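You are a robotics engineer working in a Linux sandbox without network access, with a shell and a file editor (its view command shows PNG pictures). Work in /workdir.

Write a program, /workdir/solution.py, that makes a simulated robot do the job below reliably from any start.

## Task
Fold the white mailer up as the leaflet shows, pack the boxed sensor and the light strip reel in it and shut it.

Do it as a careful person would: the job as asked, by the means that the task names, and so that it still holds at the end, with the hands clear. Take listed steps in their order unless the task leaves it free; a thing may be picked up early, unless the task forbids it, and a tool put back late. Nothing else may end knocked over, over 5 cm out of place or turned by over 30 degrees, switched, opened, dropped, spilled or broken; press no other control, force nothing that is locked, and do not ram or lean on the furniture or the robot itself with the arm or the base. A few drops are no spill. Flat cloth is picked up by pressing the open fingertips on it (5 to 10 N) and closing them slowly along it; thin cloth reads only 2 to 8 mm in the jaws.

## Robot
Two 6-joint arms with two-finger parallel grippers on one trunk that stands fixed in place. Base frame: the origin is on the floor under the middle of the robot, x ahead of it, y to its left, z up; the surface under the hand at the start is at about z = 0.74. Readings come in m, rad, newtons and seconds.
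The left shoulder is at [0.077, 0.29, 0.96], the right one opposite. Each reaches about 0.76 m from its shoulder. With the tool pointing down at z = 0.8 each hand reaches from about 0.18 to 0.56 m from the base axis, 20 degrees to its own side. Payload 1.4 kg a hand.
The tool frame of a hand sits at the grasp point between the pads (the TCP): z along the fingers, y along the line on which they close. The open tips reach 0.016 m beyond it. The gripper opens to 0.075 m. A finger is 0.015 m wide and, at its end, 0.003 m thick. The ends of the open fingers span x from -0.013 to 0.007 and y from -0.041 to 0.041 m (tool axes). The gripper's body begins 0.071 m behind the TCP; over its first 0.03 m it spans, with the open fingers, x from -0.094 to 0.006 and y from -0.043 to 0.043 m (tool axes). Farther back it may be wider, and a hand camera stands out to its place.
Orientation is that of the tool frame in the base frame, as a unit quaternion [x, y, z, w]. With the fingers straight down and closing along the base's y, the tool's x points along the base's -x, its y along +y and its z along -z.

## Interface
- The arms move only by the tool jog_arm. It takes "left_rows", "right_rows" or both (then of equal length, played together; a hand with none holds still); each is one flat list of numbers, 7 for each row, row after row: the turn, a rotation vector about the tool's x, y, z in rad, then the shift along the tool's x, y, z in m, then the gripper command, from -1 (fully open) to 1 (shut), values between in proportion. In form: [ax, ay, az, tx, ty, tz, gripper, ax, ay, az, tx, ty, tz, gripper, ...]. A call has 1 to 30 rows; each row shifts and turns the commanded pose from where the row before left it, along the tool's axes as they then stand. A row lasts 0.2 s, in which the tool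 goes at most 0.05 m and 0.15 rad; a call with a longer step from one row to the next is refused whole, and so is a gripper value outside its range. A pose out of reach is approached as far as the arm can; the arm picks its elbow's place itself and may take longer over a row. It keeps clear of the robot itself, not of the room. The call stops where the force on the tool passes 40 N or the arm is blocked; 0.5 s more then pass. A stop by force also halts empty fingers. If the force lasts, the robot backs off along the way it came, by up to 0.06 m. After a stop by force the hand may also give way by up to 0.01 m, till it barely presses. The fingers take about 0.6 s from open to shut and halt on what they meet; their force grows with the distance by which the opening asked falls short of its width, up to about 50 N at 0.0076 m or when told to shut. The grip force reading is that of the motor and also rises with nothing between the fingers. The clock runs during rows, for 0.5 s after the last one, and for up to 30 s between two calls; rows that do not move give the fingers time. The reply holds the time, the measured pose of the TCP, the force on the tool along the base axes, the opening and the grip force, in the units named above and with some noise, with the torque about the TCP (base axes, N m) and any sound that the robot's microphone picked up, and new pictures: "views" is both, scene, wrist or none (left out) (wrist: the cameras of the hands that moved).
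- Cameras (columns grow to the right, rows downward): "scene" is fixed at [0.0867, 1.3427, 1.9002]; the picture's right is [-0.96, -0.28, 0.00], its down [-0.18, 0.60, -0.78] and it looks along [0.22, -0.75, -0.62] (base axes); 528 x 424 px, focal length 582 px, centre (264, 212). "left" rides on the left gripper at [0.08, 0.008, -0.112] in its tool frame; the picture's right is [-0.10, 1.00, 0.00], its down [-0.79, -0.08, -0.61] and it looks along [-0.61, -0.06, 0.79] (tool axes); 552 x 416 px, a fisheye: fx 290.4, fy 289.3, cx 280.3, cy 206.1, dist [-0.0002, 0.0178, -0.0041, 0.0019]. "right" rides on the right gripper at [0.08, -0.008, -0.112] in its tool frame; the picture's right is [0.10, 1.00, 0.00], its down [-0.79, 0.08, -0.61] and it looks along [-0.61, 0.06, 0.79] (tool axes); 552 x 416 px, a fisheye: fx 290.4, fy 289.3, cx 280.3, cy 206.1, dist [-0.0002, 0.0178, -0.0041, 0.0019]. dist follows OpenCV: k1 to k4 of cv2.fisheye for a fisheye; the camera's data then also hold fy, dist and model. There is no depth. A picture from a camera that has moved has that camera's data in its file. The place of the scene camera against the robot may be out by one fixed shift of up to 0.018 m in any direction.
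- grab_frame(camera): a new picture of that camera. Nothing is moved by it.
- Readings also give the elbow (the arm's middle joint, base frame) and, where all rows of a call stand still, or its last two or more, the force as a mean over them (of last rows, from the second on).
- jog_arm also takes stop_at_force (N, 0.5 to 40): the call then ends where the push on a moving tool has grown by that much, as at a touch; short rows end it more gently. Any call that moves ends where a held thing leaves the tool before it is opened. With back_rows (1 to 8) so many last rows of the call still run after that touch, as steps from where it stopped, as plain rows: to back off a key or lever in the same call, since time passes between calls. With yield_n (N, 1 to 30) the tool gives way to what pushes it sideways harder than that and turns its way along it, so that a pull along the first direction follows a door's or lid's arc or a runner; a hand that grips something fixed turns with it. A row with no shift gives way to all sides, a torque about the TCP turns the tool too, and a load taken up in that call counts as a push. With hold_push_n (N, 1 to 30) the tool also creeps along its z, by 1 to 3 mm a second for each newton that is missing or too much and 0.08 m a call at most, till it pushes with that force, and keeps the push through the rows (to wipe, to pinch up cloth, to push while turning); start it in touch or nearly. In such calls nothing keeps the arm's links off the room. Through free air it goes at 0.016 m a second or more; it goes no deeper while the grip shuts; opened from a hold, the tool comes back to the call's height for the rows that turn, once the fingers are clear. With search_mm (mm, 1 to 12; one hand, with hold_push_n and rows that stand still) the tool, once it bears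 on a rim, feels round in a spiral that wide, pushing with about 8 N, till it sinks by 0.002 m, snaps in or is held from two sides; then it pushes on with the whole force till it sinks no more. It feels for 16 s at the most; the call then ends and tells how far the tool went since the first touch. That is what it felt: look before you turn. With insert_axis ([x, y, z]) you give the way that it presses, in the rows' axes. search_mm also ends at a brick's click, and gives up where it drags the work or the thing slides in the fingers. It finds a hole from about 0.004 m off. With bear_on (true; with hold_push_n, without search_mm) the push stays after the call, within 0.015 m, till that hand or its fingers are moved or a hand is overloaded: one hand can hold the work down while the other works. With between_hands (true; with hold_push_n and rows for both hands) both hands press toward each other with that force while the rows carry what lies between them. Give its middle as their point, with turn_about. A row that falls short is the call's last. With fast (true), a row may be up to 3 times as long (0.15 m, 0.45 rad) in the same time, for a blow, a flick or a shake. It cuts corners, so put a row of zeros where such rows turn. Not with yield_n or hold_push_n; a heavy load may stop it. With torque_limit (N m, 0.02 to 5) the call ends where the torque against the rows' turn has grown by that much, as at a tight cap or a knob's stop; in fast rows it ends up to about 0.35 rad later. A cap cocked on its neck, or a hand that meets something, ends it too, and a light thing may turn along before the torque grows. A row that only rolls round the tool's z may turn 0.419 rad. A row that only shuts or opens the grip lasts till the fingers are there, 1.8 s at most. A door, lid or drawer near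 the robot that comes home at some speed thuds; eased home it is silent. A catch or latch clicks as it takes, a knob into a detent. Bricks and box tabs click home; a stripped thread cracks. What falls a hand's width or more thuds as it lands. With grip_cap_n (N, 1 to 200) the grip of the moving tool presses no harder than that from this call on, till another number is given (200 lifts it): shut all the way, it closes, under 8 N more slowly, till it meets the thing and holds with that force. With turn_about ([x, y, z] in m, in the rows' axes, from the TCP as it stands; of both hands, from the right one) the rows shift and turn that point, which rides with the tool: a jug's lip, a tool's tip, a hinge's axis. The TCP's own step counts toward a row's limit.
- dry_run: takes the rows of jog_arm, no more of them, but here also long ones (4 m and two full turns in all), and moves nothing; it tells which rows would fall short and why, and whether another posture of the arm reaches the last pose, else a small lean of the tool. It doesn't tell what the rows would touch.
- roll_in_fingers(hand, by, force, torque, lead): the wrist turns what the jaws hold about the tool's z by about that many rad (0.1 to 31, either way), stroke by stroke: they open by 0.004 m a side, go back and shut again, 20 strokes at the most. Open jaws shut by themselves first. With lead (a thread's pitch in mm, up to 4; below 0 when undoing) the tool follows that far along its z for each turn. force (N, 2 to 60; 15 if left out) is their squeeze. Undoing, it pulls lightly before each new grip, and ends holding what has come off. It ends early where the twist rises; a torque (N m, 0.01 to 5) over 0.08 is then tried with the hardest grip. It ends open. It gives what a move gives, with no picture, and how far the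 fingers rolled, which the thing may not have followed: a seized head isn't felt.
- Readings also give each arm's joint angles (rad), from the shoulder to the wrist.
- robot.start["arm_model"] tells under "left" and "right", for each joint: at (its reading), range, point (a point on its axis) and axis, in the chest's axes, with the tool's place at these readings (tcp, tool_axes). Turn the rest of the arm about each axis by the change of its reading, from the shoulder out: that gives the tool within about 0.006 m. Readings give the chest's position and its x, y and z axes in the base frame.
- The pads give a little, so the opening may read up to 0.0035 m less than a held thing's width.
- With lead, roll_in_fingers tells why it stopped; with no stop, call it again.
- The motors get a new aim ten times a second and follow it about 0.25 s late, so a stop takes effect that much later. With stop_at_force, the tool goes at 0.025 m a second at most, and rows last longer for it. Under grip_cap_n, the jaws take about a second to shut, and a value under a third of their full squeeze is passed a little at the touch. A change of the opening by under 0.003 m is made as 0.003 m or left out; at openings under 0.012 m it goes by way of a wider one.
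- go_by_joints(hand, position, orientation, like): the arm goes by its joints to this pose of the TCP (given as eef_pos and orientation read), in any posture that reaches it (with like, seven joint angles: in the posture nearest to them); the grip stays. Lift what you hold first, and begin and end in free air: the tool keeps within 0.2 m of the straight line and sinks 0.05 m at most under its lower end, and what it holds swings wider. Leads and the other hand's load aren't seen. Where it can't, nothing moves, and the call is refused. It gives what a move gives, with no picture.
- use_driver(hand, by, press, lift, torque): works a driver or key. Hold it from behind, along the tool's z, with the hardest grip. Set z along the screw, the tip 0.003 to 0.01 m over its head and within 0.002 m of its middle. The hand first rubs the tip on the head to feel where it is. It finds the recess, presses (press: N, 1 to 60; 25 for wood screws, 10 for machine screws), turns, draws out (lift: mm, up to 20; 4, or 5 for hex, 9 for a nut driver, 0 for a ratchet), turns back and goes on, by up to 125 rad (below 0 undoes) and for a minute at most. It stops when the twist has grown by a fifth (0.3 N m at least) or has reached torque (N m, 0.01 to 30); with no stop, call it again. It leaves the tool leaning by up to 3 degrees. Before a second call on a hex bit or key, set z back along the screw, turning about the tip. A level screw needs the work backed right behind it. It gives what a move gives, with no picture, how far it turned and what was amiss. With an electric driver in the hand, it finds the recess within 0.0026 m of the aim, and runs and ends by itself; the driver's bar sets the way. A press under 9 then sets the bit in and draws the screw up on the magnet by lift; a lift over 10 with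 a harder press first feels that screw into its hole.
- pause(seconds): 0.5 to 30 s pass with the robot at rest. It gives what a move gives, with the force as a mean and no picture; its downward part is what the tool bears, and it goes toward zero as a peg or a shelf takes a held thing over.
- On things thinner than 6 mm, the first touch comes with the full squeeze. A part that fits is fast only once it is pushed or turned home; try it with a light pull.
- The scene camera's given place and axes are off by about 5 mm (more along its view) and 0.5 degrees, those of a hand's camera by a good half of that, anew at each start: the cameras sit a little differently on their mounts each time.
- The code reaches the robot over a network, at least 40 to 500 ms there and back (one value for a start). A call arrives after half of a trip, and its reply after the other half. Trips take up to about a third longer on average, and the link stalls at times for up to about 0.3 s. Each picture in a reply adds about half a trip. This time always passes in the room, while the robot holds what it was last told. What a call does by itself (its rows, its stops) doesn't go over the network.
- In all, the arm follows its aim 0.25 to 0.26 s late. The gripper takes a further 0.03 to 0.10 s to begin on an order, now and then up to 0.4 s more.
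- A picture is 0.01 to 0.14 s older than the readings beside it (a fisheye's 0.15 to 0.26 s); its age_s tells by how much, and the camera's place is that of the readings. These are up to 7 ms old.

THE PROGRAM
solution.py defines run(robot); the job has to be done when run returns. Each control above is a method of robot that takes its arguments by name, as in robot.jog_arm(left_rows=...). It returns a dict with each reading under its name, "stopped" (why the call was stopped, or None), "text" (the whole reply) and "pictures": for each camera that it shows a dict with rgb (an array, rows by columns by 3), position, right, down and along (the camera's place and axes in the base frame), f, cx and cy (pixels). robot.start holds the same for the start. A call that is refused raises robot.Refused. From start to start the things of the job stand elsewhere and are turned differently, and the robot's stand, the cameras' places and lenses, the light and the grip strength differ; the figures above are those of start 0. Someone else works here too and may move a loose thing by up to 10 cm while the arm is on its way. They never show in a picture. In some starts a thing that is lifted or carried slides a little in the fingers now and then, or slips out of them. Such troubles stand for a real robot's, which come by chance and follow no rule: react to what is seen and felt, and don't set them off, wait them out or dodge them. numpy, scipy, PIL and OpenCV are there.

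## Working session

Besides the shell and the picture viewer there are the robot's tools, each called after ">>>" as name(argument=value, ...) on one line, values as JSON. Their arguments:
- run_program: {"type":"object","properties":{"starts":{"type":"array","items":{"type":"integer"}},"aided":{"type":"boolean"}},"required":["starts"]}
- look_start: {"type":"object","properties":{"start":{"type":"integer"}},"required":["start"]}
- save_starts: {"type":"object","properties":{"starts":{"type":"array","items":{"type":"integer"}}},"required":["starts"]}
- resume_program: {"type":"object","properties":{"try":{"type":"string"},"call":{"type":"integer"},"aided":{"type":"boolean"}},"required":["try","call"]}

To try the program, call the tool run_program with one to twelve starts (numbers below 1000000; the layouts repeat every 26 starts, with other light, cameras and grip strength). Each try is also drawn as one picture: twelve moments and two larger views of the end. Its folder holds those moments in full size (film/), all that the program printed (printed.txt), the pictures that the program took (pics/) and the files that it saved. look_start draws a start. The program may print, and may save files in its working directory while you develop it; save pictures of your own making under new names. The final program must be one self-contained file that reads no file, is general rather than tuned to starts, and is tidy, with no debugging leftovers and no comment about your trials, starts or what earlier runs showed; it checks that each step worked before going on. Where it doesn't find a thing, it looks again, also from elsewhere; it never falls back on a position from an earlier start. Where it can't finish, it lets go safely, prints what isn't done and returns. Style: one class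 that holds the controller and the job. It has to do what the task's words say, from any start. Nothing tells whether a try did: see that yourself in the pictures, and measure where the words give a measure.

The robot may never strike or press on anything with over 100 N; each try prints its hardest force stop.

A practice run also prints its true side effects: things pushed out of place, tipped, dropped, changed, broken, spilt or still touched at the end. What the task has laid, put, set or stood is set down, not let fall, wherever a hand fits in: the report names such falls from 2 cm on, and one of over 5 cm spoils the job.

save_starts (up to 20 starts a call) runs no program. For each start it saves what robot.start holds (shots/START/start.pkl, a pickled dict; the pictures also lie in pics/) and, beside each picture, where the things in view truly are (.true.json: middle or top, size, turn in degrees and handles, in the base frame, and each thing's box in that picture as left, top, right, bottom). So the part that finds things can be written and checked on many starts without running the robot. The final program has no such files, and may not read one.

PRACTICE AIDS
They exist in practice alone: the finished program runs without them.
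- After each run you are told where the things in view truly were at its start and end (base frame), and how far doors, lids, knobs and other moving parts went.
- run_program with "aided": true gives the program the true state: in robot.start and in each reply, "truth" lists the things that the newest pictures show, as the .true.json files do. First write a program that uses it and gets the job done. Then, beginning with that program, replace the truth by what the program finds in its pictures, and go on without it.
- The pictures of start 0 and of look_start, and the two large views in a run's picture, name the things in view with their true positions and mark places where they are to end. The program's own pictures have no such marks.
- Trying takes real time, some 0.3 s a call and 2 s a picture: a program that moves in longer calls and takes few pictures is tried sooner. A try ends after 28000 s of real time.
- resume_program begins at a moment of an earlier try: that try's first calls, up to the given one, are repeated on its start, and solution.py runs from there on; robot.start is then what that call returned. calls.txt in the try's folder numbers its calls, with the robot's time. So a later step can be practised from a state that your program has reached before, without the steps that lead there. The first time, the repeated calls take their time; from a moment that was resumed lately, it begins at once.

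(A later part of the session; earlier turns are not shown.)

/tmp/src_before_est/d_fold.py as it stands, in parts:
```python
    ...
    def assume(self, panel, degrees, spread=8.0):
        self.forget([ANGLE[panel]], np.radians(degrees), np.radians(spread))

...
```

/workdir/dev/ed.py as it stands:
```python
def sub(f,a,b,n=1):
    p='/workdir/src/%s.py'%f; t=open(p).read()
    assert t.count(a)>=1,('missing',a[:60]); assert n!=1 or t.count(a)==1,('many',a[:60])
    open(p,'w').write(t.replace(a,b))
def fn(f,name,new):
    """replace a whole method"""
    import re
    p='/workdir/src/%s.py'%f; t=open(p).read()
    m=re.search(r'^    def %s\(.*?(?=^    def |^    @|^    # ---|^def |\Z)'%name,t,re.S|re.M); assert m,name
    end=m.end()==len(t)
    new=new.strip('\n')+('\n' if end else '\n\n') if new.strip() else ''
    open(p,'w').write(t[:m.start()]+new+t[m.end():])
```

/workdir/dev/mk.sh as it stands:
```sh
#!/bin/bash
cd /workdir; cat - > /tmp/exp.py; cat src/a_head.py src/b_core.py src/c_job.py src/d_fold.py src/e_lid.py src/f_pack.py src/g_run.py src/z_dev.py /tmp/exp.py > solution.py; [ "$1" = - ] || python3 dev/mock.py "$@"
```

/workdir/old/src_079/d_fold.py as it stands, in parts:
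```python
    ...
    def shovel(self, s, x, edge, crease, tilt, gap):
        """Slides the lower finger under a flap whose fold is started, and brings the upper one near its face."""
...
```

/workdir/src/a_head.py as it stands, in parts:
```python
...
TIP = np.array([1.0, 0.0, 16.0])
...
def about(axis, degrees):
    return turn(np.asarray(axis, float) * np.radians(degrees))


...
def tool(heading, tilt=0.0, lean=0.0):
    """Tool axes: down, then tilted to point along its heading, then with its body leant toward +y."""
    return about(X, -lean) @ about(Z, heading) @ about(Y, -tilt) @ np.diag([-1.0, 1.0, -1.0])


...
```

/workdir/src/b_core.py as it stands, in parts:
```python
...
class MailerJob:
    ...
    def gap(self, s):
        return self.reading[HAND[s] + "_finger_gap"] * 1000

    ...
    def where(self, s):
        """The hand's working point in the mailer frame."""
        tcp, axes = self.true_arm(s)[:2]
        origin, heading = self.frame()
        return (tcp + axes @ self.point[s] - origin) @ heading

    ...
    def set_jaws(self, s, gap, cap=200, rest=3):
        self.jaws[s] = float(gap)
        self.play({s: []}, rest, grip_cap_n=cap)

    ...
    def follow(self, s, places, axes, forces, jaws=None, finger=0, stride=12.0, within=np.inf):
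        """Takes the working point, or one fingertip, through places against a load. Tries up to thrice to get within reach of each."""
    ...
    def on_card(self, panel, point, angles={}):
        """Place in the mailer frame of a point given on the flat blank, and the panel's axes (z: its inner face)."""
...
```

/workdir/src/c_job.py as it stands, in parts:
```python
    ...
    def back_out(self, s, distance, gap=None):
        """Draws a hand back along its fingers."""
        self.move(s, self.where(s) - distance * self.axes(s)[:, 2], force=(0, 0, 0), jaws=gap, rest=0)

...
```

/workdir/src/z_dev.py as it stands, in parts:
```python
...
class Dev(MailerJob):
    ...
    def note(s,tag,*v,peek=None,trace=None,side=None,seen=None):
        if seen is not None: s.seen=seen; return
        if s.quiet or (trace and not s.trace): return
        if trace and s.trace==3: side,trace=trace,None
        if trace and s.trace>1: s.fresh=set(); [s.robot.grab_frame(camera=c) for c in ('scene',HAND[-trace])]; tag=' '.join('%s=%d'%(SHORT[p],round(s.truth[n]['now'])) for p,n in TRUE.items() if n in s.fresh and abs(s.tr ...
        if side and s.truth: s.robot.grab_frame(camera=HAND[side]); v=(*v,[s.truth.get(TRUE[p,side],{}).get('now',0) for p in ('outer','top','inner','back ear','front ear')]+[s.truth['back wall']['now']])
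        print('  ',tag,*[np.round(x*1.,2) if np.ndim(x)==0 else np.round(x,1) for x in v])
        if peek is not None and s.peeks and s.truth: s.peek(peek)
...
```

```bash
cd /workdir; cat src/b_core.py; cat /tmp/f2.py; cat /tmp/front.py
```

```text
class Unfinished(Exception):
    """A step of the job could not be done."""


class MailerJob:
    def __init__(self, robot):
        self.robot = robot
        self.reading = robot.start
        self.state = np.zeros(STATE_SIZE)
        self.state[:2] = 420, 0
        self.cov = np.diag(np.r_[300, 300, 3, np.full(len(PANELS) - 1, 0.003), ARM_SPREAD, ARM_SPREAD] ** 2)
        self.last_posture = {s: np.zeros(6) for s in HAND}
        self.white = {s: None for s in HAND}
        self.table_edge, self.table_end = 280.0, 1000.0
        self.items, self.packed, self.locked, self.clicks = {}, set(), set(), 0
        self.loose = {ANGLE[panel] for panel in PANELS[1:]}
        self.command = {s: self.read_pose(s) for s in HAND}
        self.aim = dict(self.command)
        self.lag = {s: LAG.copy() for s in HAND}
        self.rising = {s: np.zeros(6, int) for s in HAND}
        self.load = {s: np.zeros(3) for s in HAND}
        self.point = {s: TIP for s in HAND}
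        self.jaws = {s: 75.0 for s in HAND}
        self.strayed = set()
        self.touched = False

    # ---------------------------------------------------------------- where things are

    def read_pose(self, s):
        return (np.array(self.reading[HAND[s] + "_eef_pos"]) * 1000,
                Rotation.from_quat(self.reading[HAND[s] + "_orientation"]).as_matrix())

    def read_joints(self, s):
        return inverse(s, *self.read_pose(s))[0]

    def gap(self, s):
        return self.reading[HAND[s] + "_finger_gap"] * 1000

    def nearness(self, s, q):
        """How much of what was learnt at the last posture still holds at this one."""
        return np.exp(-np.linalg.norm(q - self.last_posture[s]) / 0.6)

    def error_basis(self, s, q):
        """Change of the true joint angles with the first entries of the arm's state."""
        tcp, axes, points, joints = forward(s, q)
        levers = np.cross(joints, tcp + axes @ [-30, 0, -110] - points)[:, 2]
        motion = np.r_[np.cross(joints, [400, 0, TABLE] - points).T / 300, joints.T]
        stand = np.linalg.solve(motion.T @ motion + 1e-3 * np.eye(6), motion.T) / [300, 300, 300, 1, 1, 1]
        return np.c_[np.eye(6), self.nearness(s, q) * np.eye(6), np.diag(levers), stand]

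    def joint_error(self, s, q, rising, state):
        """True less read joint angles."""
        return self.error_basis(s, q) @ state[ARM[s] + JOINTS] - BACKLASH * (2 * rising - 1)

    def arrive(self, s, q):
        """Carries the share of the joint errors that depends on the posture over to a new one."""
        keep, local = 0.9 * self.nearness(s, q), ARM[s] + WOBBLE
        self.state[local] *= keep
        self.cov[local, :] *= keep
        self.cov[:, local] *= keep
        self.doubt(local, ARM_SPREAD[WOBBLE] * np.sqrt(1 - keep ** 2))
        self.last_posture[s] = q

    def learn(self, rows, misses, noise):
        """Kalman update with measurements that depend on the state by these rows."""
        gain = self.cov @ rows.T @ np.linalg.inv(rows @ self.cov @ rows.T + noise ** 2 * np.eye(len(rows)))
        self.state += gain @ misses
        self.cov = self.cov - gain @ rows @ self.cov

    def true_arm(self, s):
        q = self.read_joints(s)
        return forward(s, q + self.joint_error(s, q, self.rising[s], self.state))

    def frame(self):
        """Origin and axes of the mailer frame."""
        return np.array([self.state[0], self.state[1], TABLE]), turn(self.state[2] * Z)

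    def where(self, s):
        """The hand's working point in the mailer frame."""
        tcp, axes = self.true_arm(s)[:2]
        origin, heading = self.frame()
        return (tcp + axes @ self.point[s] - origin) @ heading

    def angle(self, panel):
        return np.degrees(self.state[ANGLE[panel]])

    def doubt(self, indices, spread):
        """Makes parts of the state less certain."""
        self.cov[indices, indices] += np.square(spread)

    def forget(self, indices, values, spread):
        """Starts parts of the state afresh."""
        self.state[indices] = values
        self.cov[indices, :] = self.cov[:, indices] = 0
        self.doubt(indices, spread)

    # ---------------------------------------------------------------- seeing

    def take_view(self, s):
        """A picture of a hand's camera, split into white, green and brown, with the arm's posture."""
        picture = self.robot.grab_frame(camera=HAND[s])["pictures"][HAND[s]]
        return self.make_view(s, picture)

    def make_view(self, s, picture):
        rgb = picture["rgb"].astype(np.float32)
        tcp, axes = self.read_pose(s)
        left, _, right = np.linalg.svd(np.c_[picture["right"], picture["down"], picture["along"]])
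        q = self.read_joints(s)
        view = dict(s=s, picture=picture, q=q, rising=self.rising[s].copy(), gap=self.gap(s),
                    eye=(np.array(picture["position"]) * 1000 - tcp) @ axes, axes=axes.T @ left @ right)
        lens, eye, camera = self.camera(view, self.state)[:3]
        hidden = np.zeros(rgb.shape[:2], np.uint8)
        for hand in HAND:
            tcp, axes = self.true_arm(hand)[:2]
            for part in hand_parts(self.gap(hand))[:5 if hand == s else None]:
                corners = part @ axes.T + tcp
                if ((corners - eye) @ camera[:, 2]).max() > 20:
                    outline = project(lens, eye, camera, (corners[:, None] + corners).reshape(-1, 3) / 2)
                    cv2.fillConvexPoly(hidden, cv2.convexHull(np.round(outline).astype(np.int32)), 1)
        hidden = cv2.dilate(hidden, np.ones((15, 15), np.uint8))
        hidden[:3] = hidden[-3:] = hidden[:, :3] = hidden[:, -3:] = 1
        smooth = cv2.GaussianBlur(rgb, (0, 0), 1.5)
        table = (smooth[..., 1] > 1.25 * smooth[..., 0]) & (smooth[..., 1] > 0.98 * smooth[..., 2]) & (hidden == 0)
        if self.white[s] is None:
            bright = smooth.min(2) > 0.75 * np.percentile(smooth.min(2), 99)
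            self.white[s] = unit(np.median(smooth[bright], axis=0))
        green = np.median(smooth[table], axis=0) if table.sum() > 500 else 160 * self.white[s] * [0.68, 1.04, 0.9]
        level = green[1] / self.white[s][1]
        colours = np.array([self.white[s] * 2 * level, green, self.white[s] * level * [1.5, 1.15, 0.75]])
        mix = cv2.GaussianBlur((rgb @ np.linalg.inv(colours)).astype(np.float32), (0, 0), 0.8)
        view.update(rgb=smooth / (self.white[s] * 2 * level), hidden=hidden.astype(np.float32),
                    white=mix[..., 0].copy(), green=mix[..., 1].copy(), brown=mix[..., 2].copy())
        return view

    def camera(self, view, state):
        """Lens, place and axes of a view's camera, the tool's axes and place, and the arm's joint axes."""
        s, picture = view["s"], view["picture"]
        tcp, axes, points, joints = forward(s, view["q"] + self.joint_error(s, view["q"], view["rising"], state))
        mount, optics = state[ARM[s] + MOUNT], state[ARM[s] + LENS]
        lens = dict(dist=picture["dist"], focus=np.array([picture["f"], picture["fy"]]) * (1 + optics[0]),
                    centre=[picture["cx"], picture["cy"]] + optics[1:])
        return lens, tcp + axes @ (view["eye"] + mount[:3]), axes @ turn(mount[3:]) @ view["axes"], axes, tcp, points, joints

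    def expected_edges(self, view, state):
        """The mailer's outline against the table and its visible brown cut edges, as the state has them."""
        lens, eye, camera = self.camera(view, state)[:3]
        rots, shifts = place_panels(state)
        own = rots[EDGE_PANEL]
        points = np.einsum("nij,nj->ni", own, EDGE_POINT) + shifts[EDGE_PANEL]
        outward, face = np.einsum("nij,nj->ni", own, EDGE_NORMAL), own[:, :, 2]
        along, sight = np.cross(face, outward), unit(points - eye)
        across = unit(np.cross(along, sight))
        across *= np.where((across * outward).sum(1) < 0, -1, 1)[:, None]
        border = points + across * CARD / 2 * np.where(EDGE_CUT, abs((across * face).sum(1)), 1)[:, None]
        seen = nearest_card(rots, shifts, eye, points) > 1 - 4 / np.linalg.norm(points - eye, axis=1)
        seen &= abs((along * sight).sum(1)) < 0.93
        free = np.isinf(nearest_card(rots, shifts, eye, np.vstack([border + 2 * across, border + 5 * across])))
        outline = seen & free.reshape(2, -1).all(0) & (sight[:, 2] < -0.15)
        rim = seen & EDGE_CUT & ((outward * sight).sum(1) < -0.3)
        rim &= nearest_card(rots, shifts, eye, points + 4 * outward) > 1 - 4 / np.linalg.norm(points - eye, axis=1)
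        index = np.r_[np.flatnonzero(outline), np.flatnonzero(rim)]
        points = np.vstack([border[outline], points[rim]])
        pixels, ahead, aside = project(lens, eye, camera, points + np.array([0 * points, along[index], across[index]]))
        tangent = unit(ahead - pixels)
        normal = tangent[:, ::-1] * [1, -1]
        scale = ((aside - pixels) * normal).sum(1)
        keep = pick(view["hidden"], pixels[None])[0] < 0.5 if len(index) else np.zeros(0, bool)
        edges = dict(point=points, pixel=pixels, tangent=tangent, normal=normal * np.sign(scale)[:, None], scale=abs(scale),
                     across=across[index], panel=EDGE_PANEL[index], rim=np.arange(len(index)) >= outline.sum())
        return {key: value[keep] for key, value in edges.items()}

    @staticmethod
    def edge_response(view, edges, reach):
        """How much the picture looks like each edge, at half pixel steps across it."""
        steps = np.arange(-2 * reach - 10, 2 * reach + 11) / 2
        pixels = edges["pixel"][:, None] + steps[:, None] * edges["normal"][:, None]
        along = [pixels + k * edges["tangent"][:, None] for k in (-2, 0, 2)]
        green, brown, white = (sum(pick(view[key], p) for p in along) / 3 for key in ("green", "brown", "white"))
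        card = white + 0.7 * brown

        def at(profile, *shifts):
            return sum(profile[:, 10 + k:profile.shape[1] - 10 + k] for k in shifts) / len(shifts)

        table = at(green, 7, 10) / np.maximum(at(green, 7, 10) + at(card, 7, 10), 0.15)
        shaded = (at(card, -3, -5) - at(card, 3, 5)) / (np.maximum(at(card, -4), at(card, -9)) + 0.1).clip(0.25)
        step = np.maximum(at(green, 3, 5) - at(green, -3, -5), 0.6 * shaded * np.clip(4 * table - 2, 0, 1))
        ridge = at(brown, -2, 0, 2) - np.maximum(at(brown, -10), at(brown, 10))
        response = np.where(edges["rim"][:, None], 1.5 * ridge, step)
        return steps[10:-10], response * (pick(view["hidden"], pixels)[:, 10:-10] < 0.5)

    def edge_jacobian(self, view, state, points, normals, push, panels=None):
        """Change with the state of where points show, along pixel normals; push is its gradient with respect to each point."""
        lens, eye, camera, axes, _, joint_points, joints = self.camera(view, state)
        rows, arm = np.zeros((len(points), STATE_SIZE)), ARM[view["s"]]
        moment = np.cross(points, push)

        def swing(pivots, directions):
            return moment @ directions.T + push @ np.cross(pivots, directions).T

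        rows[:, arm + MOUNT] = -np.c_[push @ axes, swing(np.tile(eye, (3, 1)), axes.T)]
        rows[:, arm + LENS] = np.c_[((project(lens, eye, camera, points) - lens["centre"]) * normals).sum(1), normals]
        if panels is not None:
            rots, shifts = place_panels(state)
            creases = np.einsum("kij,kj->ki", rots, CREASE)
            creases[0] = Z
            rows[:, :2] = push[:, :2]
            rows[:, 2:2 + len(PANELS)] = swing(np.einsum("kij,kj->ki", rots, PIVOT) + shifts, creases) * MOVED_BY[panels]
            rows[:, arm + JOINTS] = -swing(joint_points, joints) @ self.error_basis(view["s"], view["q"])
        return rows

    def fit(self, view, start, reaches=(14, 9, 6, 4, 3)):
        """Fits the state to a view. Gives the state, its covariance, and the edges with whether each was found."""
        state, cov = start.copy(), self.cov
        scale = np.sqrt(np.diag(self.cov))
        prior = np.linalg.inv(self.cov / np.outer(scale, scale))
        for reach in reaches:
            edges = self.expected_edges(view, state)
            edges["found"] = np.zeros(len(edges["rim"]), bool)
            if len(edges["rim"]) < 10:
                break
            steps, response = self.edge_response(view, edges, reach)
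            best = np.clip((response * (1 - 0.4 * (steps / reach) ** 2)).argmax(1), 1, len(steps) - 2)
            before, peak, after = (response[np.arange(len(best)), best + k] for k in (-1, 0, 1))
            offset = steps[best] + np.clip(0.25 * (before - after) / np.minimum(before - 2 * peak + after, -1e-6), -0.5, 0.5)
            valid = (peak > 0.25) & (abs(offset) < reach - 0.4)
            rows = scale * self.edge_jacobian(view, state, edges["point"], edges["normal"],
                                              edges["across"] * edges["scale"][:, None], edges["panel"])
            noise = np.hypot(1.0, 0.8 * edges["scale"]) * max(1, reach / 4)
            miss = offset
            for tolerance in (reach / 2, reach / 3, reach / 4):
                weight = valid / (1 + (miss / max(tolerance, 0.8)) ** 2) / noise ** 2
                information = prior + rows.T @ (rows * weight[:, None])
                change = np.linalg.solve(information, rows.T @ (weight * offset) + prior @ ((self.state - state) / scale))
                miss = offset - rows @ change
            state += change * scale
            cov = np.linalg.inv(information) * np.outer(scale, scale)
            edges["found"] = valid & (abs(miss) < np.maximum(1.3, 0.9 * edges["scale"]))
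        return state, cov, edges

    def match(self, view, state):
        """Evidence for a state: the edges that show, less some for those that don't. Edges that coincide count once."""
        edges = self.expected_edges(view, state)
        if not len(edges["rim"]):
            return 0.0
        crowd = np.exp(-cdist(edges["pixel"], edges["pixel"], "sqeuclidean") / 12).sum(1)
        return float(((np.clip(self.edge_response(view, edges, 3)[1].max(1) / 0.5, 0, 1) - 0.4) / crowd).sum())

    def likely_shifts(self, view, reach=40):
        """The changes of the mailer's pose by which most edges fall on something like them, best first."""
        edges = self.expected_edges(view, self.state)
        if len(edges["rim"]) < 10:
            return []
        rows = self.edge_jacobian(view, self.state, edges["point"], edges["normal"], edges["across"] * edges["scale"][:, None], edges["panel"])
        response = cv2.dilate(np.clip(self.edge_response(view, edges, reach)[1] / 0.5, 0, 1).astype(np.float32), np.ones((1, 9)))
        shifts = np.mgrid[-30:31:3, -30:31:3, -0.18:0.19:0.03].reshape(3, -1).T
        offsets = np.clip(np.round(2 * (shifts @ rows[:, POSE].T + reach)), 0, 4 * reach).astype(int)
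        score = response[np.arange(len(rows)), offsets].mean(1) - 0.0015 * np.linalg.norm(shifts * [1, 1, 150], axis=1)
        best = shifts[score.argmax()]
        return [best, shifts[np.where(np.linalg.norm((shifts - best) * [1, 1, 150], axis=1) > 12, score, -1).argmax()]]

    def calibrate_camera(self, views):
        """Finds the open fingertips in some views of one hand, which ties its camera to the tool."""
        view = views[0]
        for side in (1, -1):
            lens, eye, camera, axes, tcp = self.camera(view, self.state)[:5]
            tip = tcp + axes @ [7, side * (view["gap"] / 2 + 1.5), 15]
            pixel = project(lens, eye, camera, tip)
            grid = pixel + np.stack(np.meshgrid(*[np.arange(-22, 22, 0.25)] * 2), -1)
            patches = []
            for each in views:
                white, green = pick(each["white"], grid), pick(each["green"], grid)
                dark = np.percentile(white[green < 0.25], 10) if (green < 0.25).any() else 0.3
                light = max(np.percentile(white, 97), 0.8)
                patches.append(green * light / (light - dark) + (white - dark) / (light - dark))
            labels = cv2.connectedComponents((np.median(patches, axis=0) < 0.5).astype(np.uint8))[1]
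            rooted = labels[-1][labels[-1] > 0]
            if not len(rooted):
                return False
            finger = grid[labels == np.bincount(rooted).argmax()]
            end = finger[finger[:, 1] < finger[:, 1].min() + 3]
            if np.ptp(end[:, 0]) > 12 or end[:, 1].min() < pixel[1] - 21:
                return False
            push = (project(lens, eye, camera, tip + np.eye(3)) - pixel).T
            self.learn(self.edge_jacobian(view, self.state, np.array([tip, tip]), np.eye(2), push), end.mean(0) - pixel, 0.5)
        return True

    def table_map(self, view, image, height=0.0, pitch=4.0):
        """An image of a view laid onto the table, rows along x from 0 and columns along y from -700; 0 where unseen."""
        xs, ys = np.meshgrid(np.arange(0, 1000, pitch), np.arange(-700, 700, pitch), indexing="ij")
        pixels = project(*self.camera(view, self.state)[:3], np.stack([xs, ys, 0 * xs + TABLE + height], -1))
        return pick(image.astype(np.float32), pixels) * (pick(view["hidden"], pixels) < 0.5)

    def search_mailer(self, view):
        """Poses at which the card that lies flat fits the picture best, best first."""
        card = (view["white"] > 0.45) & (abs(view["green"]) < 0.35)
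        evidence = self.table_map(view, card * 1.0 - (view["green"] > 0.45))
        inside = cv2.resize(cv2.copyMakeBorder((LABELS >= 0).astype(np.float32), 42, 42, 42, 42, 0), None,
                            fx=0.25, fy=0.25, interpolation=cv2.INTER_AREA)
        shape = inside - 1.5 * (cv2.dilate(inside, np.ones((11, 11), np.uint8)) - inside)
        found = []
        for heading in range(-180, 180, 4):
            score = cv2.filter2D(evidence, -1, cv2.warpAffine(shape, cv2.getRotationMatrix2D((85, 85), heading, 1), (171, 171)),
                                 borderType=cv2.BORDER_CONSTANT)
            row, column = np.unravel_index(score.argmax(), score.shape)
            found.append((score.max(), 4.0 * row, 4.0 * column - 700, np.radians(heading)))
        peaks = [f for i, f in enumerate(found) if f[0] >= max(found[i - 1][0], found[(i + 1) % len(found)][0])]
        return [np.array(f[1:]) for f in sorted(peaks, reverse=True)[:3]]

    # ---------------------------------------------------------------- moving

    def plan(self, s, places, axes=None, force=None, jaws=None, stride=35.0, swing=0.11):
        """Rows that take the hand's working point through places of the mailer frame.

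        axes, force (that the hand exerts) and jaws are given once or for each place, and change evenly on the way.
        The joints' lag and their give under the force are added to the command.
        """
        places = np.reshape(places, (-1, 3)).astype(float)
        origin, heading = self.frame()
        tcp0, axes0 = self.aim[s]
        count = len(places)
        all_axes = np.broadcast_to(axes0 if axes is None else heading @ axes, (count, 3, 3))
        forces = np.broadcast_to(self.load[s] if force is None else np.asarray(force, float) @ heading.T, (count, 3))
        gaps = np.broadcast_to(self.jaws[s] if jaws is None else jaws, (count,))
        if self.load[s].any() or forces.any():
            self.touched = True
            last = inverse(s, tcp0, axes0)[0]
        else:
            last = inverse(s, *self.true_arm(s)[:2])[0]
        rows, place0 = [], tcp0 + axes0 @ self.point[s]
        for place1, axes1, force1, gap1 in zip(origin + places @ heading.T, all_axes, forces, gaps):
            twist = rotvec(axes0.T @ axes1)
            steps = int(max(1, np.ceil(np.linalg.norm(place1 - place0) / stride), np.ceil(np.linalg.norm(twist) / swing)))
            for part in np.arange(1, steps + 1) / steps:
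                place, tool_axes = place0 + part * (place1 - place0), axes0 @ turn(part * twist)
                self.aim[s] = place - tool_axes @ self.point[s], tool_axes
                q = inverse(s, *self.aim[s])[0]
                moved = abs(q - last) > 0.001
                self.rising[s], last = np.where(moved, q > last, self.rising[s]), np.where(moved, q, last)
                points, joints = forward(s, q)[2:]
                give = np.cross(joints, place - points) @ (self.load[s] + part * (force1 - self.load[s])) / STIFFNESS
                command = q - self.joint_error(s, q, self.rising[s], self.state) + self.lag[s][self.rising[s], range(6)] + give
                rows.append(self.order(s, command, self.jaws[s] + part * (gap1 - self.jaws[s])))
            place0, axes0, self.load[s], self.jaws[s] = place1, axes1, force1.copy(), float(gap1)
        return rows

    def order(self, s, q, gap):
        q = np.clip(q, LIMITS[:, 0] + 0.005, LIMITS[:, 1] - 0.005)
        q[2] = max(q[2], FOREARM_BEND + 0.1)
        return (*forward(s, q)[:2], gap)

    def play(self, orders, rest=1, **options):
        """Takes one or both hands through their commanded poses, then rests. Tells whether they ran to the end.

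        A stop puts the commands of both hands back to where they are, so the way is taken up again from there.
        """
        count = max(len(own) for own in orders.values()) + rest
        last = {s: orders[s][-1] if orders.get(s) else (*self.command[s], self.jaws[s]) for s in HAND}
        hands, steps = list(orders), [{s: (orders.get(s, [])[k:] or [last[s]])[0] for s in HAND} for k in range(count)]
        stops = 0
        while steps:
            rows, done = {s: [] for s in hands}, []
            while steps and len(done) < 25:
                moves = {s: (steps[0][s][0] - self.command[s][0], rotvec(self.command[s][1].T @ steps[0][s][1])) for s in hands}
                parts = int(max(max(np.linalg.norm(shift) / 49, np.linalg.norm(twist) / 0.148) for shift, twist in moves.values())) + 1
                for s, (shift, twist) in moves.items():
                    rows[s] += [*twist / parts, *shift @ self.command[s][1] / parts / 1000, 1 - steps[0][s][2] / 37.5]
                    self.command[s] = self.command[s][0] + shift / parts, self.command[s][1] @ turn(twist / parts)
                done.append(steps.pop(0) if parts == 1 else None)
            self.reading = self.robot.jog_arm(**{HAND[s] + "_rows": [float(v) for v in rows[s]] for s in hands}, **options)
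            self.clicks += "".join(re.findall(r"heard:.*", self.reading["text"])).count("click")
            self.strayed |= {s for s in hands if HAND[s] + " hand out of reach" in self.reading["text"]}
            if self.reading["stopped"]:
                self.strayed = set()
                self.command, stops = {s: self.read_pose(s) for s in HAND}, stops + 1
                if "left the tool" not in self.reading["stopped"] or stops > 3:
                    self.aim, self.load = {s: self.true_arm(s)[:2] for s in HAND}, {s: np.zeros(3) for s in HAND}
                    return False
                row = int(re.search(r"row (\d+)", self.reading["stopped"] + " row 1").group(1))
                hands, steps = list(HAND), [step for step in done[row - 1:] if step] + steps or [last]
        return True

    def resync(self, s):
        """After rows that fell short, makes the robot's commanded pose known again. The hand must be in free air."""
        if s in self.strayed:
            tcp, axes = self.read_pose(s)
            self.reading = self.robot.go_by_joints(hand=HAND[s], position=(tcp / 1000).tolist(),
                                                   orientation=Rotation.from_matrix(axes).as_quat().tolist())
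            self.command[s], self.strayed = (tcp, axes), self.strayed - {s}

    def move(self, s, places, axes=None, force=None, jaws=None, stride=35.0, swing=0.11, rest=1):
        return self.play({s: self.plan(s, places, axes, force, jaws, stride, swing)}, rest)

    def hover(self, poses):
        """Takes hands by their joints through free air to poses: place, tool axes and opening."""
        origin, heading = self.frame()
        orders = {}
        for s, (place, axes, gap) in poses.items():
            self.resync(s)
            self.point[s] = TIP
            start, end = inverse(s, *self.aim[s])[0], inverse(s, origin + heading @ (place - axes @ TIP), heading @ axes)[0]
            way = [forward(s, q)[:2] for q in np.linspace(start, end, int(abs(end - start).max() / 0.1) + 2)[1:]]
            orders[s] = self.plan(s, [(tcp + own @ TIP - origin) @ heading for tcp, own in way], [heading.T @ own for _, own in way],
                                  (0, 0, 0), np.linspace(self.jaws[s], gap, len(way) + 1)[1:], stride=45, swing=0.145)
        self.play(orders, rest=2)

    def settle(self, s, place, axes=None, jaws=None, tolerance=1.2, stride=35.0):
        """Moves through free air, then learns the joints' lag from what is missing until the hand is there."""
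        for _ in range(4):
            self.resync(s)
            before = self.read_joints(s)
            self.move(s, place, axes, (0, 0, 0), jaws, stride, rest=2)
            place, axes = np.reshape(place, (-1, 3))[-1], None
            q = self.read_joints(s)
            lag = inverse(s, *self.command[s])[0] - q
            missing = inverse(s, *self.aim[s])[0] - q - self.joint_error(s, q, self.rising[s], self.state)
            for j, up in enumerate(self.rising[s]):
                sign = 2 * up - 1
                if (q[j] - before[j]) * sign > 0.0015:
                    self.lag[s][up, j] += 0.7 * np.clip(lag[j] - self.lag[s][up, j], -0.015, 0.015)
                elif missing[j] * sign > 0.002:
                    self.lag[s][up, j] += 0.002 * sign
            self.lag[s] = np.clip(self.lag[s], LAG - 0.022, LAG + 0.022)
            if np.linalg.norm(self.where(s) - place) < tolerance:
                break

    def set_jaws(self, s, gap, cap=200, rest=3):
        self.jaws[s] = float(gap)
        self.play({s: []}, rest, grip_cap_n=cap)

    def compliance(self, s):
        """How far (mm/N) the working point gives way, in the mailer frame."""
        tcp, axes, points, joints = self.true_arm(s)
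        levers = np.cross(joints, tcp + axes @ self.point[s] - points) @ self.frame()[1]
        return levers.T @ (levers / STIFFNESS[:, None])

    def make_up(self, s, place, extra):
        """The extra force with which the next move makes up for what the working point is short of a place."""
        extra = extra + 0.7 * np.linalg.solve(self.compliance(s) + 0.3 * np.eye(3), place - self.where(s))
        return extra * min(1, 9 / max(np.linalg.norm(extra), 1e-6))

    def follow(self, s, places, axes, forces, jaws=None, finger=0, stride=12.0, within=np.inf):
        """Takes the working point, or one fingertip, through places against a load. Tries up to thrice to get within reach of each."""
        count, extra = len(places), np.zeros(3)
        for place, own, force, gap in zip(places, np.broadcast_to(axes, (count, 3, 3)), np.broadcast_to(forces, (count, 3)),
                                          np.broadcast_to(self.jaws[s] if jaws is None else jaws, count)):
            if finger:
                self.point[s] = TIP + finger * gap / 2 * Y
            for _ in range(3):
                self.move(s, place, own, force + extra, gap, stride, rest=0)
                self.note("follow", place, place - self.where(s), force + extra, trace=s)
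                extra = self.make_up(s, place, extra)
                if np.linalg.norm((place - self.where(s))[:2]) < within:
                    break

    def on_card(self, panel, point, angles={}):
        """Place in the mailer frame of a point given on the flat blank, and the panel's axes (z: its inner face)."""
        state = self.state.copy()
        state[POSE] = 0
        for name, degrees in angles.items():
            state[ANGLE[name]] = np.radians(degrees)
        rot, shift = (each[PANELS.index(panel)] for each in place_panels(state))
        return rot @ point + shift - TABLE * Z, rot
def exp(j):
    j.state[:3]=381,0,0; j.table_edge=348; j.hover({1: ((20, 55, 85), tool(0, 8, 30), 0), -1: ((-95, -170, 90), tool(0, 10, -45), 25)}); j.pin(1, 20, 25, tool(0, 8, 30), 28); j.start_front()
def exp(j):
    def cf():
        j.trace=2; Dev.crease_front(j); j.trace=0
    j.crease_front=cf
    j.fold_front()
```

```bash
cd /workdir; cat src/z_dev.py; cat dev/mock.py; grep -n "def tool" -A8 src/a_head.py; sed -n 1,75p src/a_head.py
```

```text
import pickle, os, glob, traceback
np.set_printoptions(precision=1, suppress=True, linewidth=200)
TRUE={'front':'front wall','back':'back wall','lid':'lid','tuck':'tuck flap'}; SHORT={'front':'F','back':'B','lid':'LID','tuck':'TUCK'}
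for _s in HAND:
    for _n,_t,_k in (('front ear','front ear','fe'),('back ear','back ear','be'),('outer','outer wall','o'),('top','wall top','t'),('inner','inner wall','i'),('wing','lid wing','w')):
        TRUE[_n,_s]=HAND[_s]+' '+_t; SHORT[_n,_s]=HAND[_s][0].upper()+_k
class Spy:
    def __init__(s,r,j): s.r=r; s.j=j; s.start=r.start; s.Refused=r.Refused
    def __getattr__(s,n):
        def f(**k):
            o=getattr(s.r,n)(**k); s.j.calls+=1; s.j.soak(o)
            if n=='jog_arm':
                x=[l for l in o['text'].split('\n') if l and not l.startswith(('left_','right_','t:','chest','pictures','stops so')) and 'joints allow' not in l]
                if x or o['stopped']: print('   !!',s.j.calls,str(x)[:170])
            return o
        return f
class Dev(MailerJob):
    def __init__(s,robot):
        s.calls=0; s.truth={}; s.shots=[]; s.fresh=set(); s.quiet=False; s.trace=0; s.peeks=True; s.said={}; s.lastck=-9; s.stop_at=None
        super().__init__(Spy(robot,s))
        if robot.start['t']>0:
            key=lambda f:(round(abs(float(f[12:].split('_')[0])-robot.start['t'])*0.01+abs(float(f[12:-4].split('_')[1])-robot.start['left_eef_pos'][0]),3),-os.path.getmtime(f))
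            s.__dict__.update(pickle.load(open(min(glob.glob('/workdir/ck/*.pkl'),key=key),'rb'))); s.quiet=False; s.lastck=s.calls
            for h in list(s.locked): s.lock(h)
        s.soak(robot.start)
    def soak(s,r):
        for t in r.get('truth',[]) or []:
            n=t['name'].replace('white mailer ',''); s.truth[n]=t; s.fresh.add(n)
        seen={t['name'].replace('white mailer ',''):t for t in r.get('truth',[]) or []}
        for w in('front','back'):
            for h in HAND:
                e=seen.get(TRUE[w+' ear',h])
                if e and TRUE[w] not in seen and 'white mailer' in s.truth:
                    x=np.array(e['axis'])*h*(1 if w=='back' else -1); d=np.radians(s.truth['white mailer']['yaw']+90)
                    s.truth[TRUE[w]]=dict(s.truth.get(TRUE[w],{}),now=np.degrees(np.arctan2(x[2],(x[0]*np.cos(d)+x[1]*np.sin(d))*(1 if w=='back' else -1)))); s.fresh.add(TRUE[w])
    def ck(s,name=''):
        if s.calls==s.lastck: print('==',name); return
        s.reading=s.robot.pause(seconds=0.5); s.lastck=s.calls
        pickle.dump({k:v for k,v in s.__dict__.items() if not callable(v) and k not in('robot','reading','shots','trace','peeks','quiet','stop_at','lastck','said')},open('/workdir/ck/%.2f_%.4f.pkl'%(s.reading['t'],s.reading['left_eef_pos'][0]),'wb'))
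        print('== CK',name,s.calls,s.reading['t'])
    def make_view(s,h,pic):
        s.shots.append(dict(cam=HAND[h],pic=pic,tag=str(s.calls),read={k:v for k,v in s.reading.items() if k not in('pictures','truth')},truth=dict(s.truth),fresh=set(s.fresh),state=s.state.copy(),cov=s.cov.copy(),rising={k:v.copy() for k,v in s.rising.items()},white=dict(s.white),touched=s.touched))
        return super().make_view(h,pic)
    def peek(s,*cams,tag='peek'):
        s.fresh=set()
        for c in cams:
            p=s.robot.grab_frame(camera=HAND.get(c,c))['pictures'][HAND.get(c,c)]
            if c in HAND: w=dict(s.white); s.make_view(c,p); s.white=w
            else: s.shots.append(dict(cam=c,pic=p,tag=str(s.calls)))
        s.show(tag)
    def show(s,tag=''):
        m=s.truth.get('white mailer'); a=[]
        for p,n in TRUE.items():
            e=s.angle(p); t=s.truth[n]['now'] if n in s.fresh else None
            if t is not None:
                bad=tag!='peek' and abs(t-e)>4.5
                if bad or abs(t-s.said.get(p,0))>2.5: a.append('%s=%d'%(SHORT[p],round(t))+('(%d)!'%round(e) if bad else '')); s.said[p]=t
            elif not m and abs(e-s.said.get(p,0))>3.5 and tag!='peek': a.append('%s~%d'%(SHORT[p],round(e))); s.said[p]=e
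        err=''
        if m and 'white mailer' in s.fresh:
            h=s.frame()[1]; err='d %s %.1f'%(np.round((np.array(m['centre'])*1000-s.frame()[0])@h+[0,3,0])[:2].astype(int),(m['yaw']+90-np.degrees(s.state[2])+180)%360-180)+(' tilt %d'%m['tilt'] if m['tilt'] else '')
        print('  #%d'%(len(s.shots)-1),tag,' '.join(a),'| %.0f %.0f %.1f'%(*s.state[:2],np.degrees(s.state[2])),err)
    def look(s,h,spans={},widely=False):
        s.fresh=set(); ok=super().look(h,spans,widely); s.shots[-1].update(spans=spans,ok=ok,after=s.state.copy())
        s.show(HAND[h][0].upper()+('look' if ok else 'LOOKFAIL')); return ok
    def note(s,tag,*v,peek=None,trace=None,side=None,seen=None):
        if seen is not None: s.seen=seen; return
        if s.quiet or (trace and not s.trace): return
        if trace and s.trace==3: side,trace=trace,None
        if trace and s.trace>1: s.fresh=set(); [s.robot.grab_frame(camera=c) for c in ('scene',HAND[-trace])]; tag=' '.join('%s=%d'%(SHORT[p],round(s.truth[n]['now'])) for p,n in TRUE.items() if n in s.fresh and abs(s.truth[n]['now']-s.angle(p))>3); m=s.truth['white mailer']; v=(*v,s.felt(trace),((np.array(m['centre'])*1000-s.frame()[0])@s.frame()[1])[:2],m['yaw'])
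        if side and s.truth: s.robot.grab_frame(camera=HAND[side]); v=(*v,[s.truth.get(TRUE[p,side],{}).get('now',0) for p in ('outer','top','inner','back ear','front ear')]+[s.truth['back wall']['now']])
        print('  ',tag,*[np.round(x*1.,2) if np.ndim(x)==0 else np.round(x,1) for x in v])
        if peek is not None and s.peeks and s.truth: s.peek(peek)
    def say(s,h): print('  ',HAND[h][0],s.where(h),'F',np.array(s.reading[HAND[h]+'_force'])@s.frame()[1],'g%.1f'%s.gap(h))
def _stage(n):
    def f(s,*a):
        name=n+(str(a) if a else '').replace(',','')
        s.ck(name)
        assert name!=s.stop_at
        return getattr(MailerJob,n)(s,*a)
    setattr(Dev,n,f)
for _n in('make_room','fold_front','fold_back','fold_ears','fold_side','roll_side','pack','fold_flaps','lower_lid'): _stage(_n)
def rest(j):
    j.fold(); j.fill(); j.shut(); j.retire()
def run(robot):
    import sys
    out=sys.stdout
    if SILENT: sys.stdout=open('log.txt','w',buffering=1)
    j=Dev(robot); end='DONE'
    try: exp(j)
    except AssertionError: end='ASSERT'
    except Unfinished as e: end='UNFINISHED %s'%e; j.peek('scene',1,-1)
    except Exception: end=traceback.format_exc()[-600:]
    finally:
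        pickle.dump(j.shots,open('shots.pkl','wb')); print(end)
        if SILENT: sys.stdout=out; print(end,'| looks failed',sum(not x.get('ok',True) for x in j.shots))
SILENT=False
"""kinematic stand-in with clearance checks. usage: mock.py START | mock.py ckTIME"""
import pickle,json,sys,os,io,contextlib,numpy as np,glob,inspect,warnings
from scipy.spatial import cKDTree, Delaunay
warnings.simplefilter('ignore')
os.chdir('/tmp')
G={}; exec(compile(open('/workdir/solution.py').read(),'solution.py','exec'),G); globals().update({k:v for k,v in G.items() if not k.startswith('__')})
arg=sys.argv[1] if len(sys.argv)>1 else '11'
cache={}
def cloud(gap):
    g=int(gap/8)*8
    if g not in cache:
        P=[]
        for part in hand_parts(g):
            d=part[:,None]+(part[None]-part[:,None])*np.linspace(0,1,9)[:,None,None,None]; P.append(d.reshape(-1,3))
        P=np.vstack(P); cache[g]=P[np.unique(np.round(P/5),axis=0,return_index=True)[1]]
    return cache[g]
FL=np.argwhere(LABELS[::3,::3]>=0)*3; FK=LABELS[FL[:,0],FL[:,1]]; FP=np.c_[FL-300,0*FK]
rep={}
def body(s,tcp,R,gap):
    q=inverse(s,tcp,R)[0]; P=forward(s,q)[2]; w=tcp+R@[-44,0,-166.3]
    links=np.vstack([np.linspace(P[2],P[3],8),np.linspace(P[3],w,3)])
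    return cloud(gap)@R.T+tcp,links
def check(j,s,others):
    fr=[f for f in inspect.stack(0) if f.filename=='solution.py' and f.function not in('order','plan','move','settle','play','follow','<dictcomp>','run','hover','f','let_go','back_out')][0]
    key='%s:%d %s'%(fr.function,fr.lineno,HAND[s][0]); tcp,R=j.aim[s]; C,L=body(s,tcp,R,j.jaws[s]); far=C[cloud(j.jaws[s])[:,2]<-12]
    C2,L2=body(-s,*j.aim[-s],j.jaws[-s]); T=cKDTree(C2)
    rots,sh=place_panels(j.state); W=np.einsum('nij,nj->ni',rots[FK],FP)+sh[FK]; up=W[:,2]>748
    A=np.vstack([C,L]); r=np.r_[np.zeros(len(C)),np.full(len(L),35)]
    trunk=(np.linalg.norm(np.maximum(np.c_[A[:,0]-155,abs(A[:,1])-450,A[:,2]-860],0),axis=1)-r).min()
    v=dict(ik=inverse(s,tcp,R)[1]*100,table=far[:,2].min()-740,trunk=trunk,hand=min(T.query(C)[0].min(),T.query(L)[0].min()-35,cKDTree(L2).query(C)[0].min()-35,cKDTree(L2).query(L)[0].min()-70))
    tc,Rc=others[:2]; Cc,Lc=body(s,tc,Rc,j.jaws[s]); A=np.vstack([Cc,Lc])
    v['cmdtrunk']=(np.linalg.norm(np.maximum(np.c_[A[:,0]-155,abs(A[:,1])-450,A[:,2]-860],0),axis=1)-np.r_[np.zeros(len(Cc)),np.full(len(Lc),35)]).min()
    v['cmdik']=inverse(s,tc,Rc)[1]*100
    Cd,Ld=body(-s,*j.command[-s],j.jaws[-s]); v['cmdhand']=min(T.query(Cc)[0].min(),cKDTree(Cd).query(Cc)[0].min(),cKDTree(Ld).query(Lc)[0].min()-70)
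    if up.any():
        d,i=cKDTree(W[up]).query(far)
        for k in set(FK[up][i[d<8]]): v[SHORT[PANELS[k]]]=d[FK[up][i]==k].min()
    for k,x in v.items():
        if x<dict(ik=8,table=6,trunk=15,hand=20,cmdtrunk=15,cmdhand=15,cmdik=1).get(k,6): rep.setdefault(key,{})[k]=min(x,rep.get(key,{}).get(k,99))
L0=[i for i,l in enumerate(open('/workdir/solution.py')) if l.startswith('def exp')][0]
class Robot:
    class Refused(Exception): pass
    def __init__(s):
        s.start=pickle.load(open('/workdir/shots/%s/start.pkl'%(11 if arg[:2]=='ck' else arg),'rb')); s.s=dict(s.start); s.s['text']='heard: click'; s.s['stopped']=None
        if arg[:2]=='ck':
            f=max(glob.glob('/workdir/ck/%s*'%arg[2:]),key=os.path.getmtime); s.start['t']=float(f[12:].split('_')[0]); s.start['left_eef_pos']=[float(f[12:-4].split('_')[1]),0,1]
    def sync(s):
        j=s.j
        for h in HAND:
            q=inverse(h,*j.aim[h])[0]; p,R=forward(h,q-j.joint_error(h,q,j.rising[h],j.state))[:2]
            s.s[HAND[h]+'_eef_pos']=list(p/1000); s.s[HAND[h]+'_orientation']=list(Rotation.from_matrix(R).as_quat()); s.s[HAND[h]+'_finger_gap']=max(j.jaws[h],8*(j.jaws[h]==0))/1000
        return dict(s.s)
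    def jog_arm(s,**k):
        assert len({len(v) for n,v in k.items() if 'rows' in n})==1
        for h in HAND.values():
            if h+'_rows' in k: r=np.reshape(k[h+'_rows'],(-1,7)); assert 0<len(r)<=30 and abs(r[:,6]).max()<=1
        s.s['t']+=0.7+0.2*len(r); return s.sync()
    def go_by_joints(s,**k): return s.pause(seconds=0.5)
    def pause(s,seconds): return s.sync()
    def grab_frame(s,camera): return dict(s.s)
r=Robot(); Dev=G['Dev']; rt=Dev.order
def rows_to(j,s,q,g):
    o=rt(j,s,q,g); check(j,s,o); return o
TH={t['name']:t for c in('scene','left','right') for t in json.load(open('/workdir/shots/%s/pics/000_%s.true.json'%(11 if arg[:2]=='ck' else arg,c)))['things']}
def survey(j,rise):
    m=TH['white mailer']; V=[MailerJob.make_view(j,s,r.start['pictures'][HAND[s]]) for s in HAND]
    j.hover({s:(*j.in_base((330,s*170,300),tool(0,20)),75) for s in HAND}); j.state[:3]=m['centre'][0]*1000,m['centre'][1]*1000,wrapped(np.radians(m['yaw']+90))
    j.table_edge=[284,336,224,220,264,316,244,324,212,212,216,228,284,308,236,324,220,196,224,292,212,232,348,208,176,200][int(arg)]
    j.items={n:np.array([TH[k]['centre'][0]*1000,TH[k]['centre'][1]*1000,np.radians((TH[k]['yaw']+90)%180-90)*(n=='sensor')]) for n,k in(('sensor','boxed sensor'),('reel','light strip reel'))}
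    return True
def look(j,s,spans={},**k): return True
def stage(j,name=''): rep['== %s t=%.0f %s'%(name,r.s['t'],j.state[:2].round())]={}
Dev.take_view=lambda j,s:None; Dev.spot=lambda j,n,v,f=0:(j.items[n].copy(),1); Dev.holds=lambda *a:True; Dev.note=lambda *a,**k:None; Dev.settle=lambda j,s,p,axes=None,jaws=None,tolerance=0,stride=35.:j.move(s,p,axes,(0,0,0),jaws,stride); Dev.order=rows_to; Dev.survey=survey; Dev.look=look; Dev.peek=lambda *a,**k:None; Dev.ck=stage; G['MOCK']=True
Dev.side_closed=lambda j,s:setattr(j,"clicks",1) or True
buf=io.StringIO()
try:
    with contextlib.redirect_stdout(buf):
        j=Dev(r); r.j=j; j.reading=r.sync(); G['exp'](j)
finally:
    for k,v in rep.items(): print(k,' '.join('%s=%.0f'%x for x in v.items()))
    print('mock t=%.0f'%r.s['t'])
82:def tool(heading, tilt=0.0, lean=0.0):
83-    """Tool axes: down, then tilted to point along its heading, then with its body leant toward +y."""
84-    return about(X, -lean) @ about(Z, heading) @ about(Y, -tilt) @ np.diag([-1.0, 1.0, -1.0])
85-
86-
87-def lowest_edge(axes):
88-    """The point of the fingertips that meets a level surface first, in the tool frame."""
89-    return TIP - 6 * X * np.sign(axes[2, 0]) * (abs(axes[2, 0]) > 0.05)
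90-
"""Folds the white mailer, packs the boxed sensor and the light strip reel, and shuts it.

Lengths are in mm, forces in N. A hand is named by its side: +1 left, -1 right.
The mailer frame sits on the table under the middle of the mailer's floor, with x toward the lid.
"""
import re

import cv2
import numpy as np
from scipy.spatial.distance import cdist
from scipy.spatial.transform import Rotation

HAND = {1: "left", -1: "right"}
TABLE = 740.0
TRUNK_FRONT, TRUNK_TOP = 155.0, 860.0
X, Y, Z = np.eye(3)

# Arm: joint ranges, joint stiffness (N mm / rad), link lengths, and the lag of a joint moving down / up.
LIMITS = np.array([[-2.583, 3.019], [-1.536, 2.059], [0.035, 3.054], [-1.536, 1.536], [0.035, 3.107], [-2.059, 2.059]])
STIFFNESS = np.array([80e3, 80e3, 80e3, 10e3, 10e3, 10e3])
UPPER_ARM, FOREARM, FOREARM_BEND = 264.0, np.hypot(245, 60), np.arctan2(60, 245)
LAG = np.array([[-6, -16, -22, -15, -13, -12], [6, 22, 10, 15, 13, 12]]) / 1000
BACKLASH = np.array([2, 1, 0.6, 3, 3, 4.5]) / 1000
TIP = np.array([1.0, 0.0, 16.0])

# Blank: panel -> (parent, point on its crease, direction from the crease to its free edge, outline).
# An outline starts and ends on the crease. Panels come in pairs where the name has a side.
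CARD = 3.0
MIDDLE_PANELS = {
    "floor": (None, (0, 0), (1, 0), [(-56.5, 0), (-56.5, 93.2), (56.5, 93.2), (56.5, 0)]),
    "front": ("floor", (-56.5, 0), (-1, 0), [(-56.5, 0), (-56.5, 90), (-119, 90), (-119, 10.5), (-113.5, 9), (-108.5, 0)]),
    "back": ("floor", (56.5, 0), (1, 0), [(56.5, 0), (56.5, 90), (119.8, 90), (119.8, 0)]),
    "lid": ("back", (119.8, 0), (1, 0), [(119.8, 0), (119.8, 82), (229.5, 82), (229.5, 0)]),
    "tuck": ("lid", (229.5, 0), (1, 0), [(229.5, 0), (229.5, 77.5), (268, 77.5), (277, 75), (284, 68.5), (286.5, 59.5), (286.5, 0)]),
}
SIDE_PANELS = {
    "front ear": ("front", (0, 90), [(-59.5, 90), (-59.5, 138), (-62, 141.5), (-101, 141.5), (-114.5, 118), (-117.5, 90)]),
    "back ear": ("back", (0, 90), [(59.5, 90), (59.5, 138), (62, 141.5), (101, 141.5), (114.5, 118), (117.5, 90)]),
    "outer": ("floor", (0, 93.2), [(-57.5, 93.2), (-57.5, 156.2), (57.5, 156.2), (57.5, 93.2)]),
    "top": ("outer", (0, 156.2), [(-53.5, 156.2), (-53.5, 163.1), (53.5, 163.1), (53.5, 156.2)]),
    "inner": ("top", (0, 163.1), [(-53.2, 163.1), (-50.5, 223.5), (-41, 223.5), (-40, 225.5), (-20, 225.5), (-19, 223.5),
                                  (19, 223.5), (20, 225.5), (40, 225.5), (41, 223.5), (50.5, 223.5), (53.2, 163.1)]),
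    "wing": ("lid", (0, 82), [(121.5, 82), (127, 100), (137, 114), (150, 126), (168, 136), (205, 136), (221, 82)]),
}

# Places well inside the blank's outline by which it can be slid, while it is flat and once its front wall stands.
FLAT_GRIPS = [(x, s * y, 0) for s in HAND for x, y in
              [(0, 190), (0, 130), (0, 45), (-88, 110), (-88, 50), (88, 110), (88, 45), (180, 100), (180, 40), (255, 45)]]
SIDE_GRIPS = [(0, s * 137, 0) for s in HAND]

# Flaps whose fold is started by a pinch: place on the free edge, the tool's tilt, its opening, and how far it lifts.
STARTED = {("front ear", -1): ((-82, -141.5, 0), 6, 66, 42), ("wing", 1): ((176, 136, 0), 40, 66, 44),
           ("inner", -1): ((0, -223.5, 0), 0, 75, 45), ("inner", 1): ((0, 223.5, 0), 0, 75, 45)}

# What is packed: height, width across the jaws, reach from its middle, and the y of its place in the mailer.
ITEMS = {"sensor": dict(height=19, width=50, radius=47, slot=34), "reel": dict(height=17, width=56, radius=28, slot=-34)}
CARRY_TILT = 32
ROLL_X, ROLL_TILT = -8, 25


def turn(vector):
    """Rotation matrix of a rotation vector."""
    return Rotation.from_rotvec(vector).as_matrix()


def rotvec(matrix):
    return Rotation.from_matrix(matrix).as_rotvec()


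def about(axis, degrees):
    return turn(np.asarray(axis, float) * np.radians(degrees))


def wrapped(radians):
    return (radians + np.pi) % (2 * np.pi) - np.pi
```

```bash
cd /workdir; grep -n "def ear_path" -A24 old/src_093/d_fold.py; python3 - <<'E'
exec(open('/workdir/dev/ed.py').read())
fn('d_fold','ear_path','''
    def ear_path(self, steps, push):
        """Places, tool axes and forces of the right jaws on the front ear, for angles of the wall, the ear and the jaws along it."""
        path = []
        for angle, ear, slant in steps:
            place = self.on_card(("front ear", -1), (-95, -104, -1.5), {"front": angle, ("front ear", -1): ear})[0]
            path.append((place, about(Y, angle) @ tool(0, slant, ear - 90), push * about(Y, angle) @ Z))
        return zip(*path)
''')
fn('d_fold','start_front','''
    def start_front(self):
        """Lifts the front wall by its ear, so that its edge stays off the table, and flattens the ear, which would jam."""
        self.shovel(-1, -95, 141.5, 90, np.interp(self.state[0], [385, 405], [2, 10]), 25)
        self.point[-1] = TIP - 1.5 * Y
        self.set_jaws(-1, 0, 30, 4)
        self.note("gap", self.gap(-1), self.where(-1))
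        self.follow(-1, *self.ear_path([(8, 43, 12), (18, 41, 18), (30, 37, 28), (44, 28, 45), (56, 14, 58), (62, 5, 60)], 7))
        self.note("peak", self.where(-1), peek=1)
        self.follow(-1, *self.ear_path([(52, 14, 54), (40, 24, 38)], 1))
        self.assume("front", 28)
        self.assume(("front ear", -1), 14)
        self.set_jaws(-1, 20, rest=1)
        self.back_out(-1, 55, 25)
''')
E
for x in 381 395 460; do echo x=$x; sed "s/381/$x/" /tmp/f2.py | dev/mk.sh 11; done
```

```text
4:    def ear_path(self, angles, push=7.0):
5-        """Places, tool axes and forces with which the right jaws, holding the front ear, swing the front wall."""
6-        path = []
7-        for angle in angles:
8-            ear, slant = np.interp(angle, [0, 50], [45, 30]), np.interp(angle, [0, 20, 60], [10, 20, 45])
9-            place = self.on_card(("front ear", -1), (-95, -104, -1.5), {"front": angle, ("front ear", -1): ear})[0]
10-            path.append((place, about(Y, angle) @ tool(0, slant, ear - 90), push * about(Y, angle) @ Z))
11-        return zip(*path)
12-
13-    def start_front(self):
14-        """Lifts the front wall by its ear, so that its edge stays off the table."""
15-        self.shovel(-1, -95, 141.5, 90, 10, 25)
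16-        self.point[-1] = TIP - 1.5 * Y
17-        self.set_jaws(-1, 0, 30, 4)
18-        self.note("gap", self.gap(-1), self.where(-1))
19-        self.follow(-1, *self.ear_path([8, 18, 30, 44, 56, 66]))
20-        self.note("peak", self.where(-1), peek=1)
21-        self.follow(-1, *self.ear_path([50, 34], push=1))
22-        self.assume("front", 28)
23-        self.assume(("front ear", -1), 20)
24-        self.set_jaws(-1, 16, rest=1)
25-        self.back_out(-1, 55, 25)
26-
27-    def front_path(self, angles, push=None):
28-        """Places, tool axes and forces with which the shut right fingers swing the front wall.
x=381
land:890 r cmdtrunk=14
start_front:1054 r trunk=9
mock t=30
x=395
mock t=31
x=460
mock t=31
```

```bash
cd /workdir; sed -n 1054p solution.py; cat /tmp/front.py | dev/mk.sh ck83.5; ls runs | tail -14
```

```text
        self.follow(-1, *self.ear_path([(8, 43, 12), (18, 41, 18), (30, 37, 28), (44, 28, 45), (56, 14, 58), (62, 5, 60)], 7))
== fold_front t=0 [ 337. -153.] 
shovel:1005 r Rfe=5
shovel:1007 r Rfe=4
fold_front:1107 r trunk=8
mock t=113
093_start36
093_start41
093_start44
093_start48
093_start50
094_start27
095_start44
096_start27
097_start44
098_start44
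099_start44
100_start44
101_start44
102_start36
```

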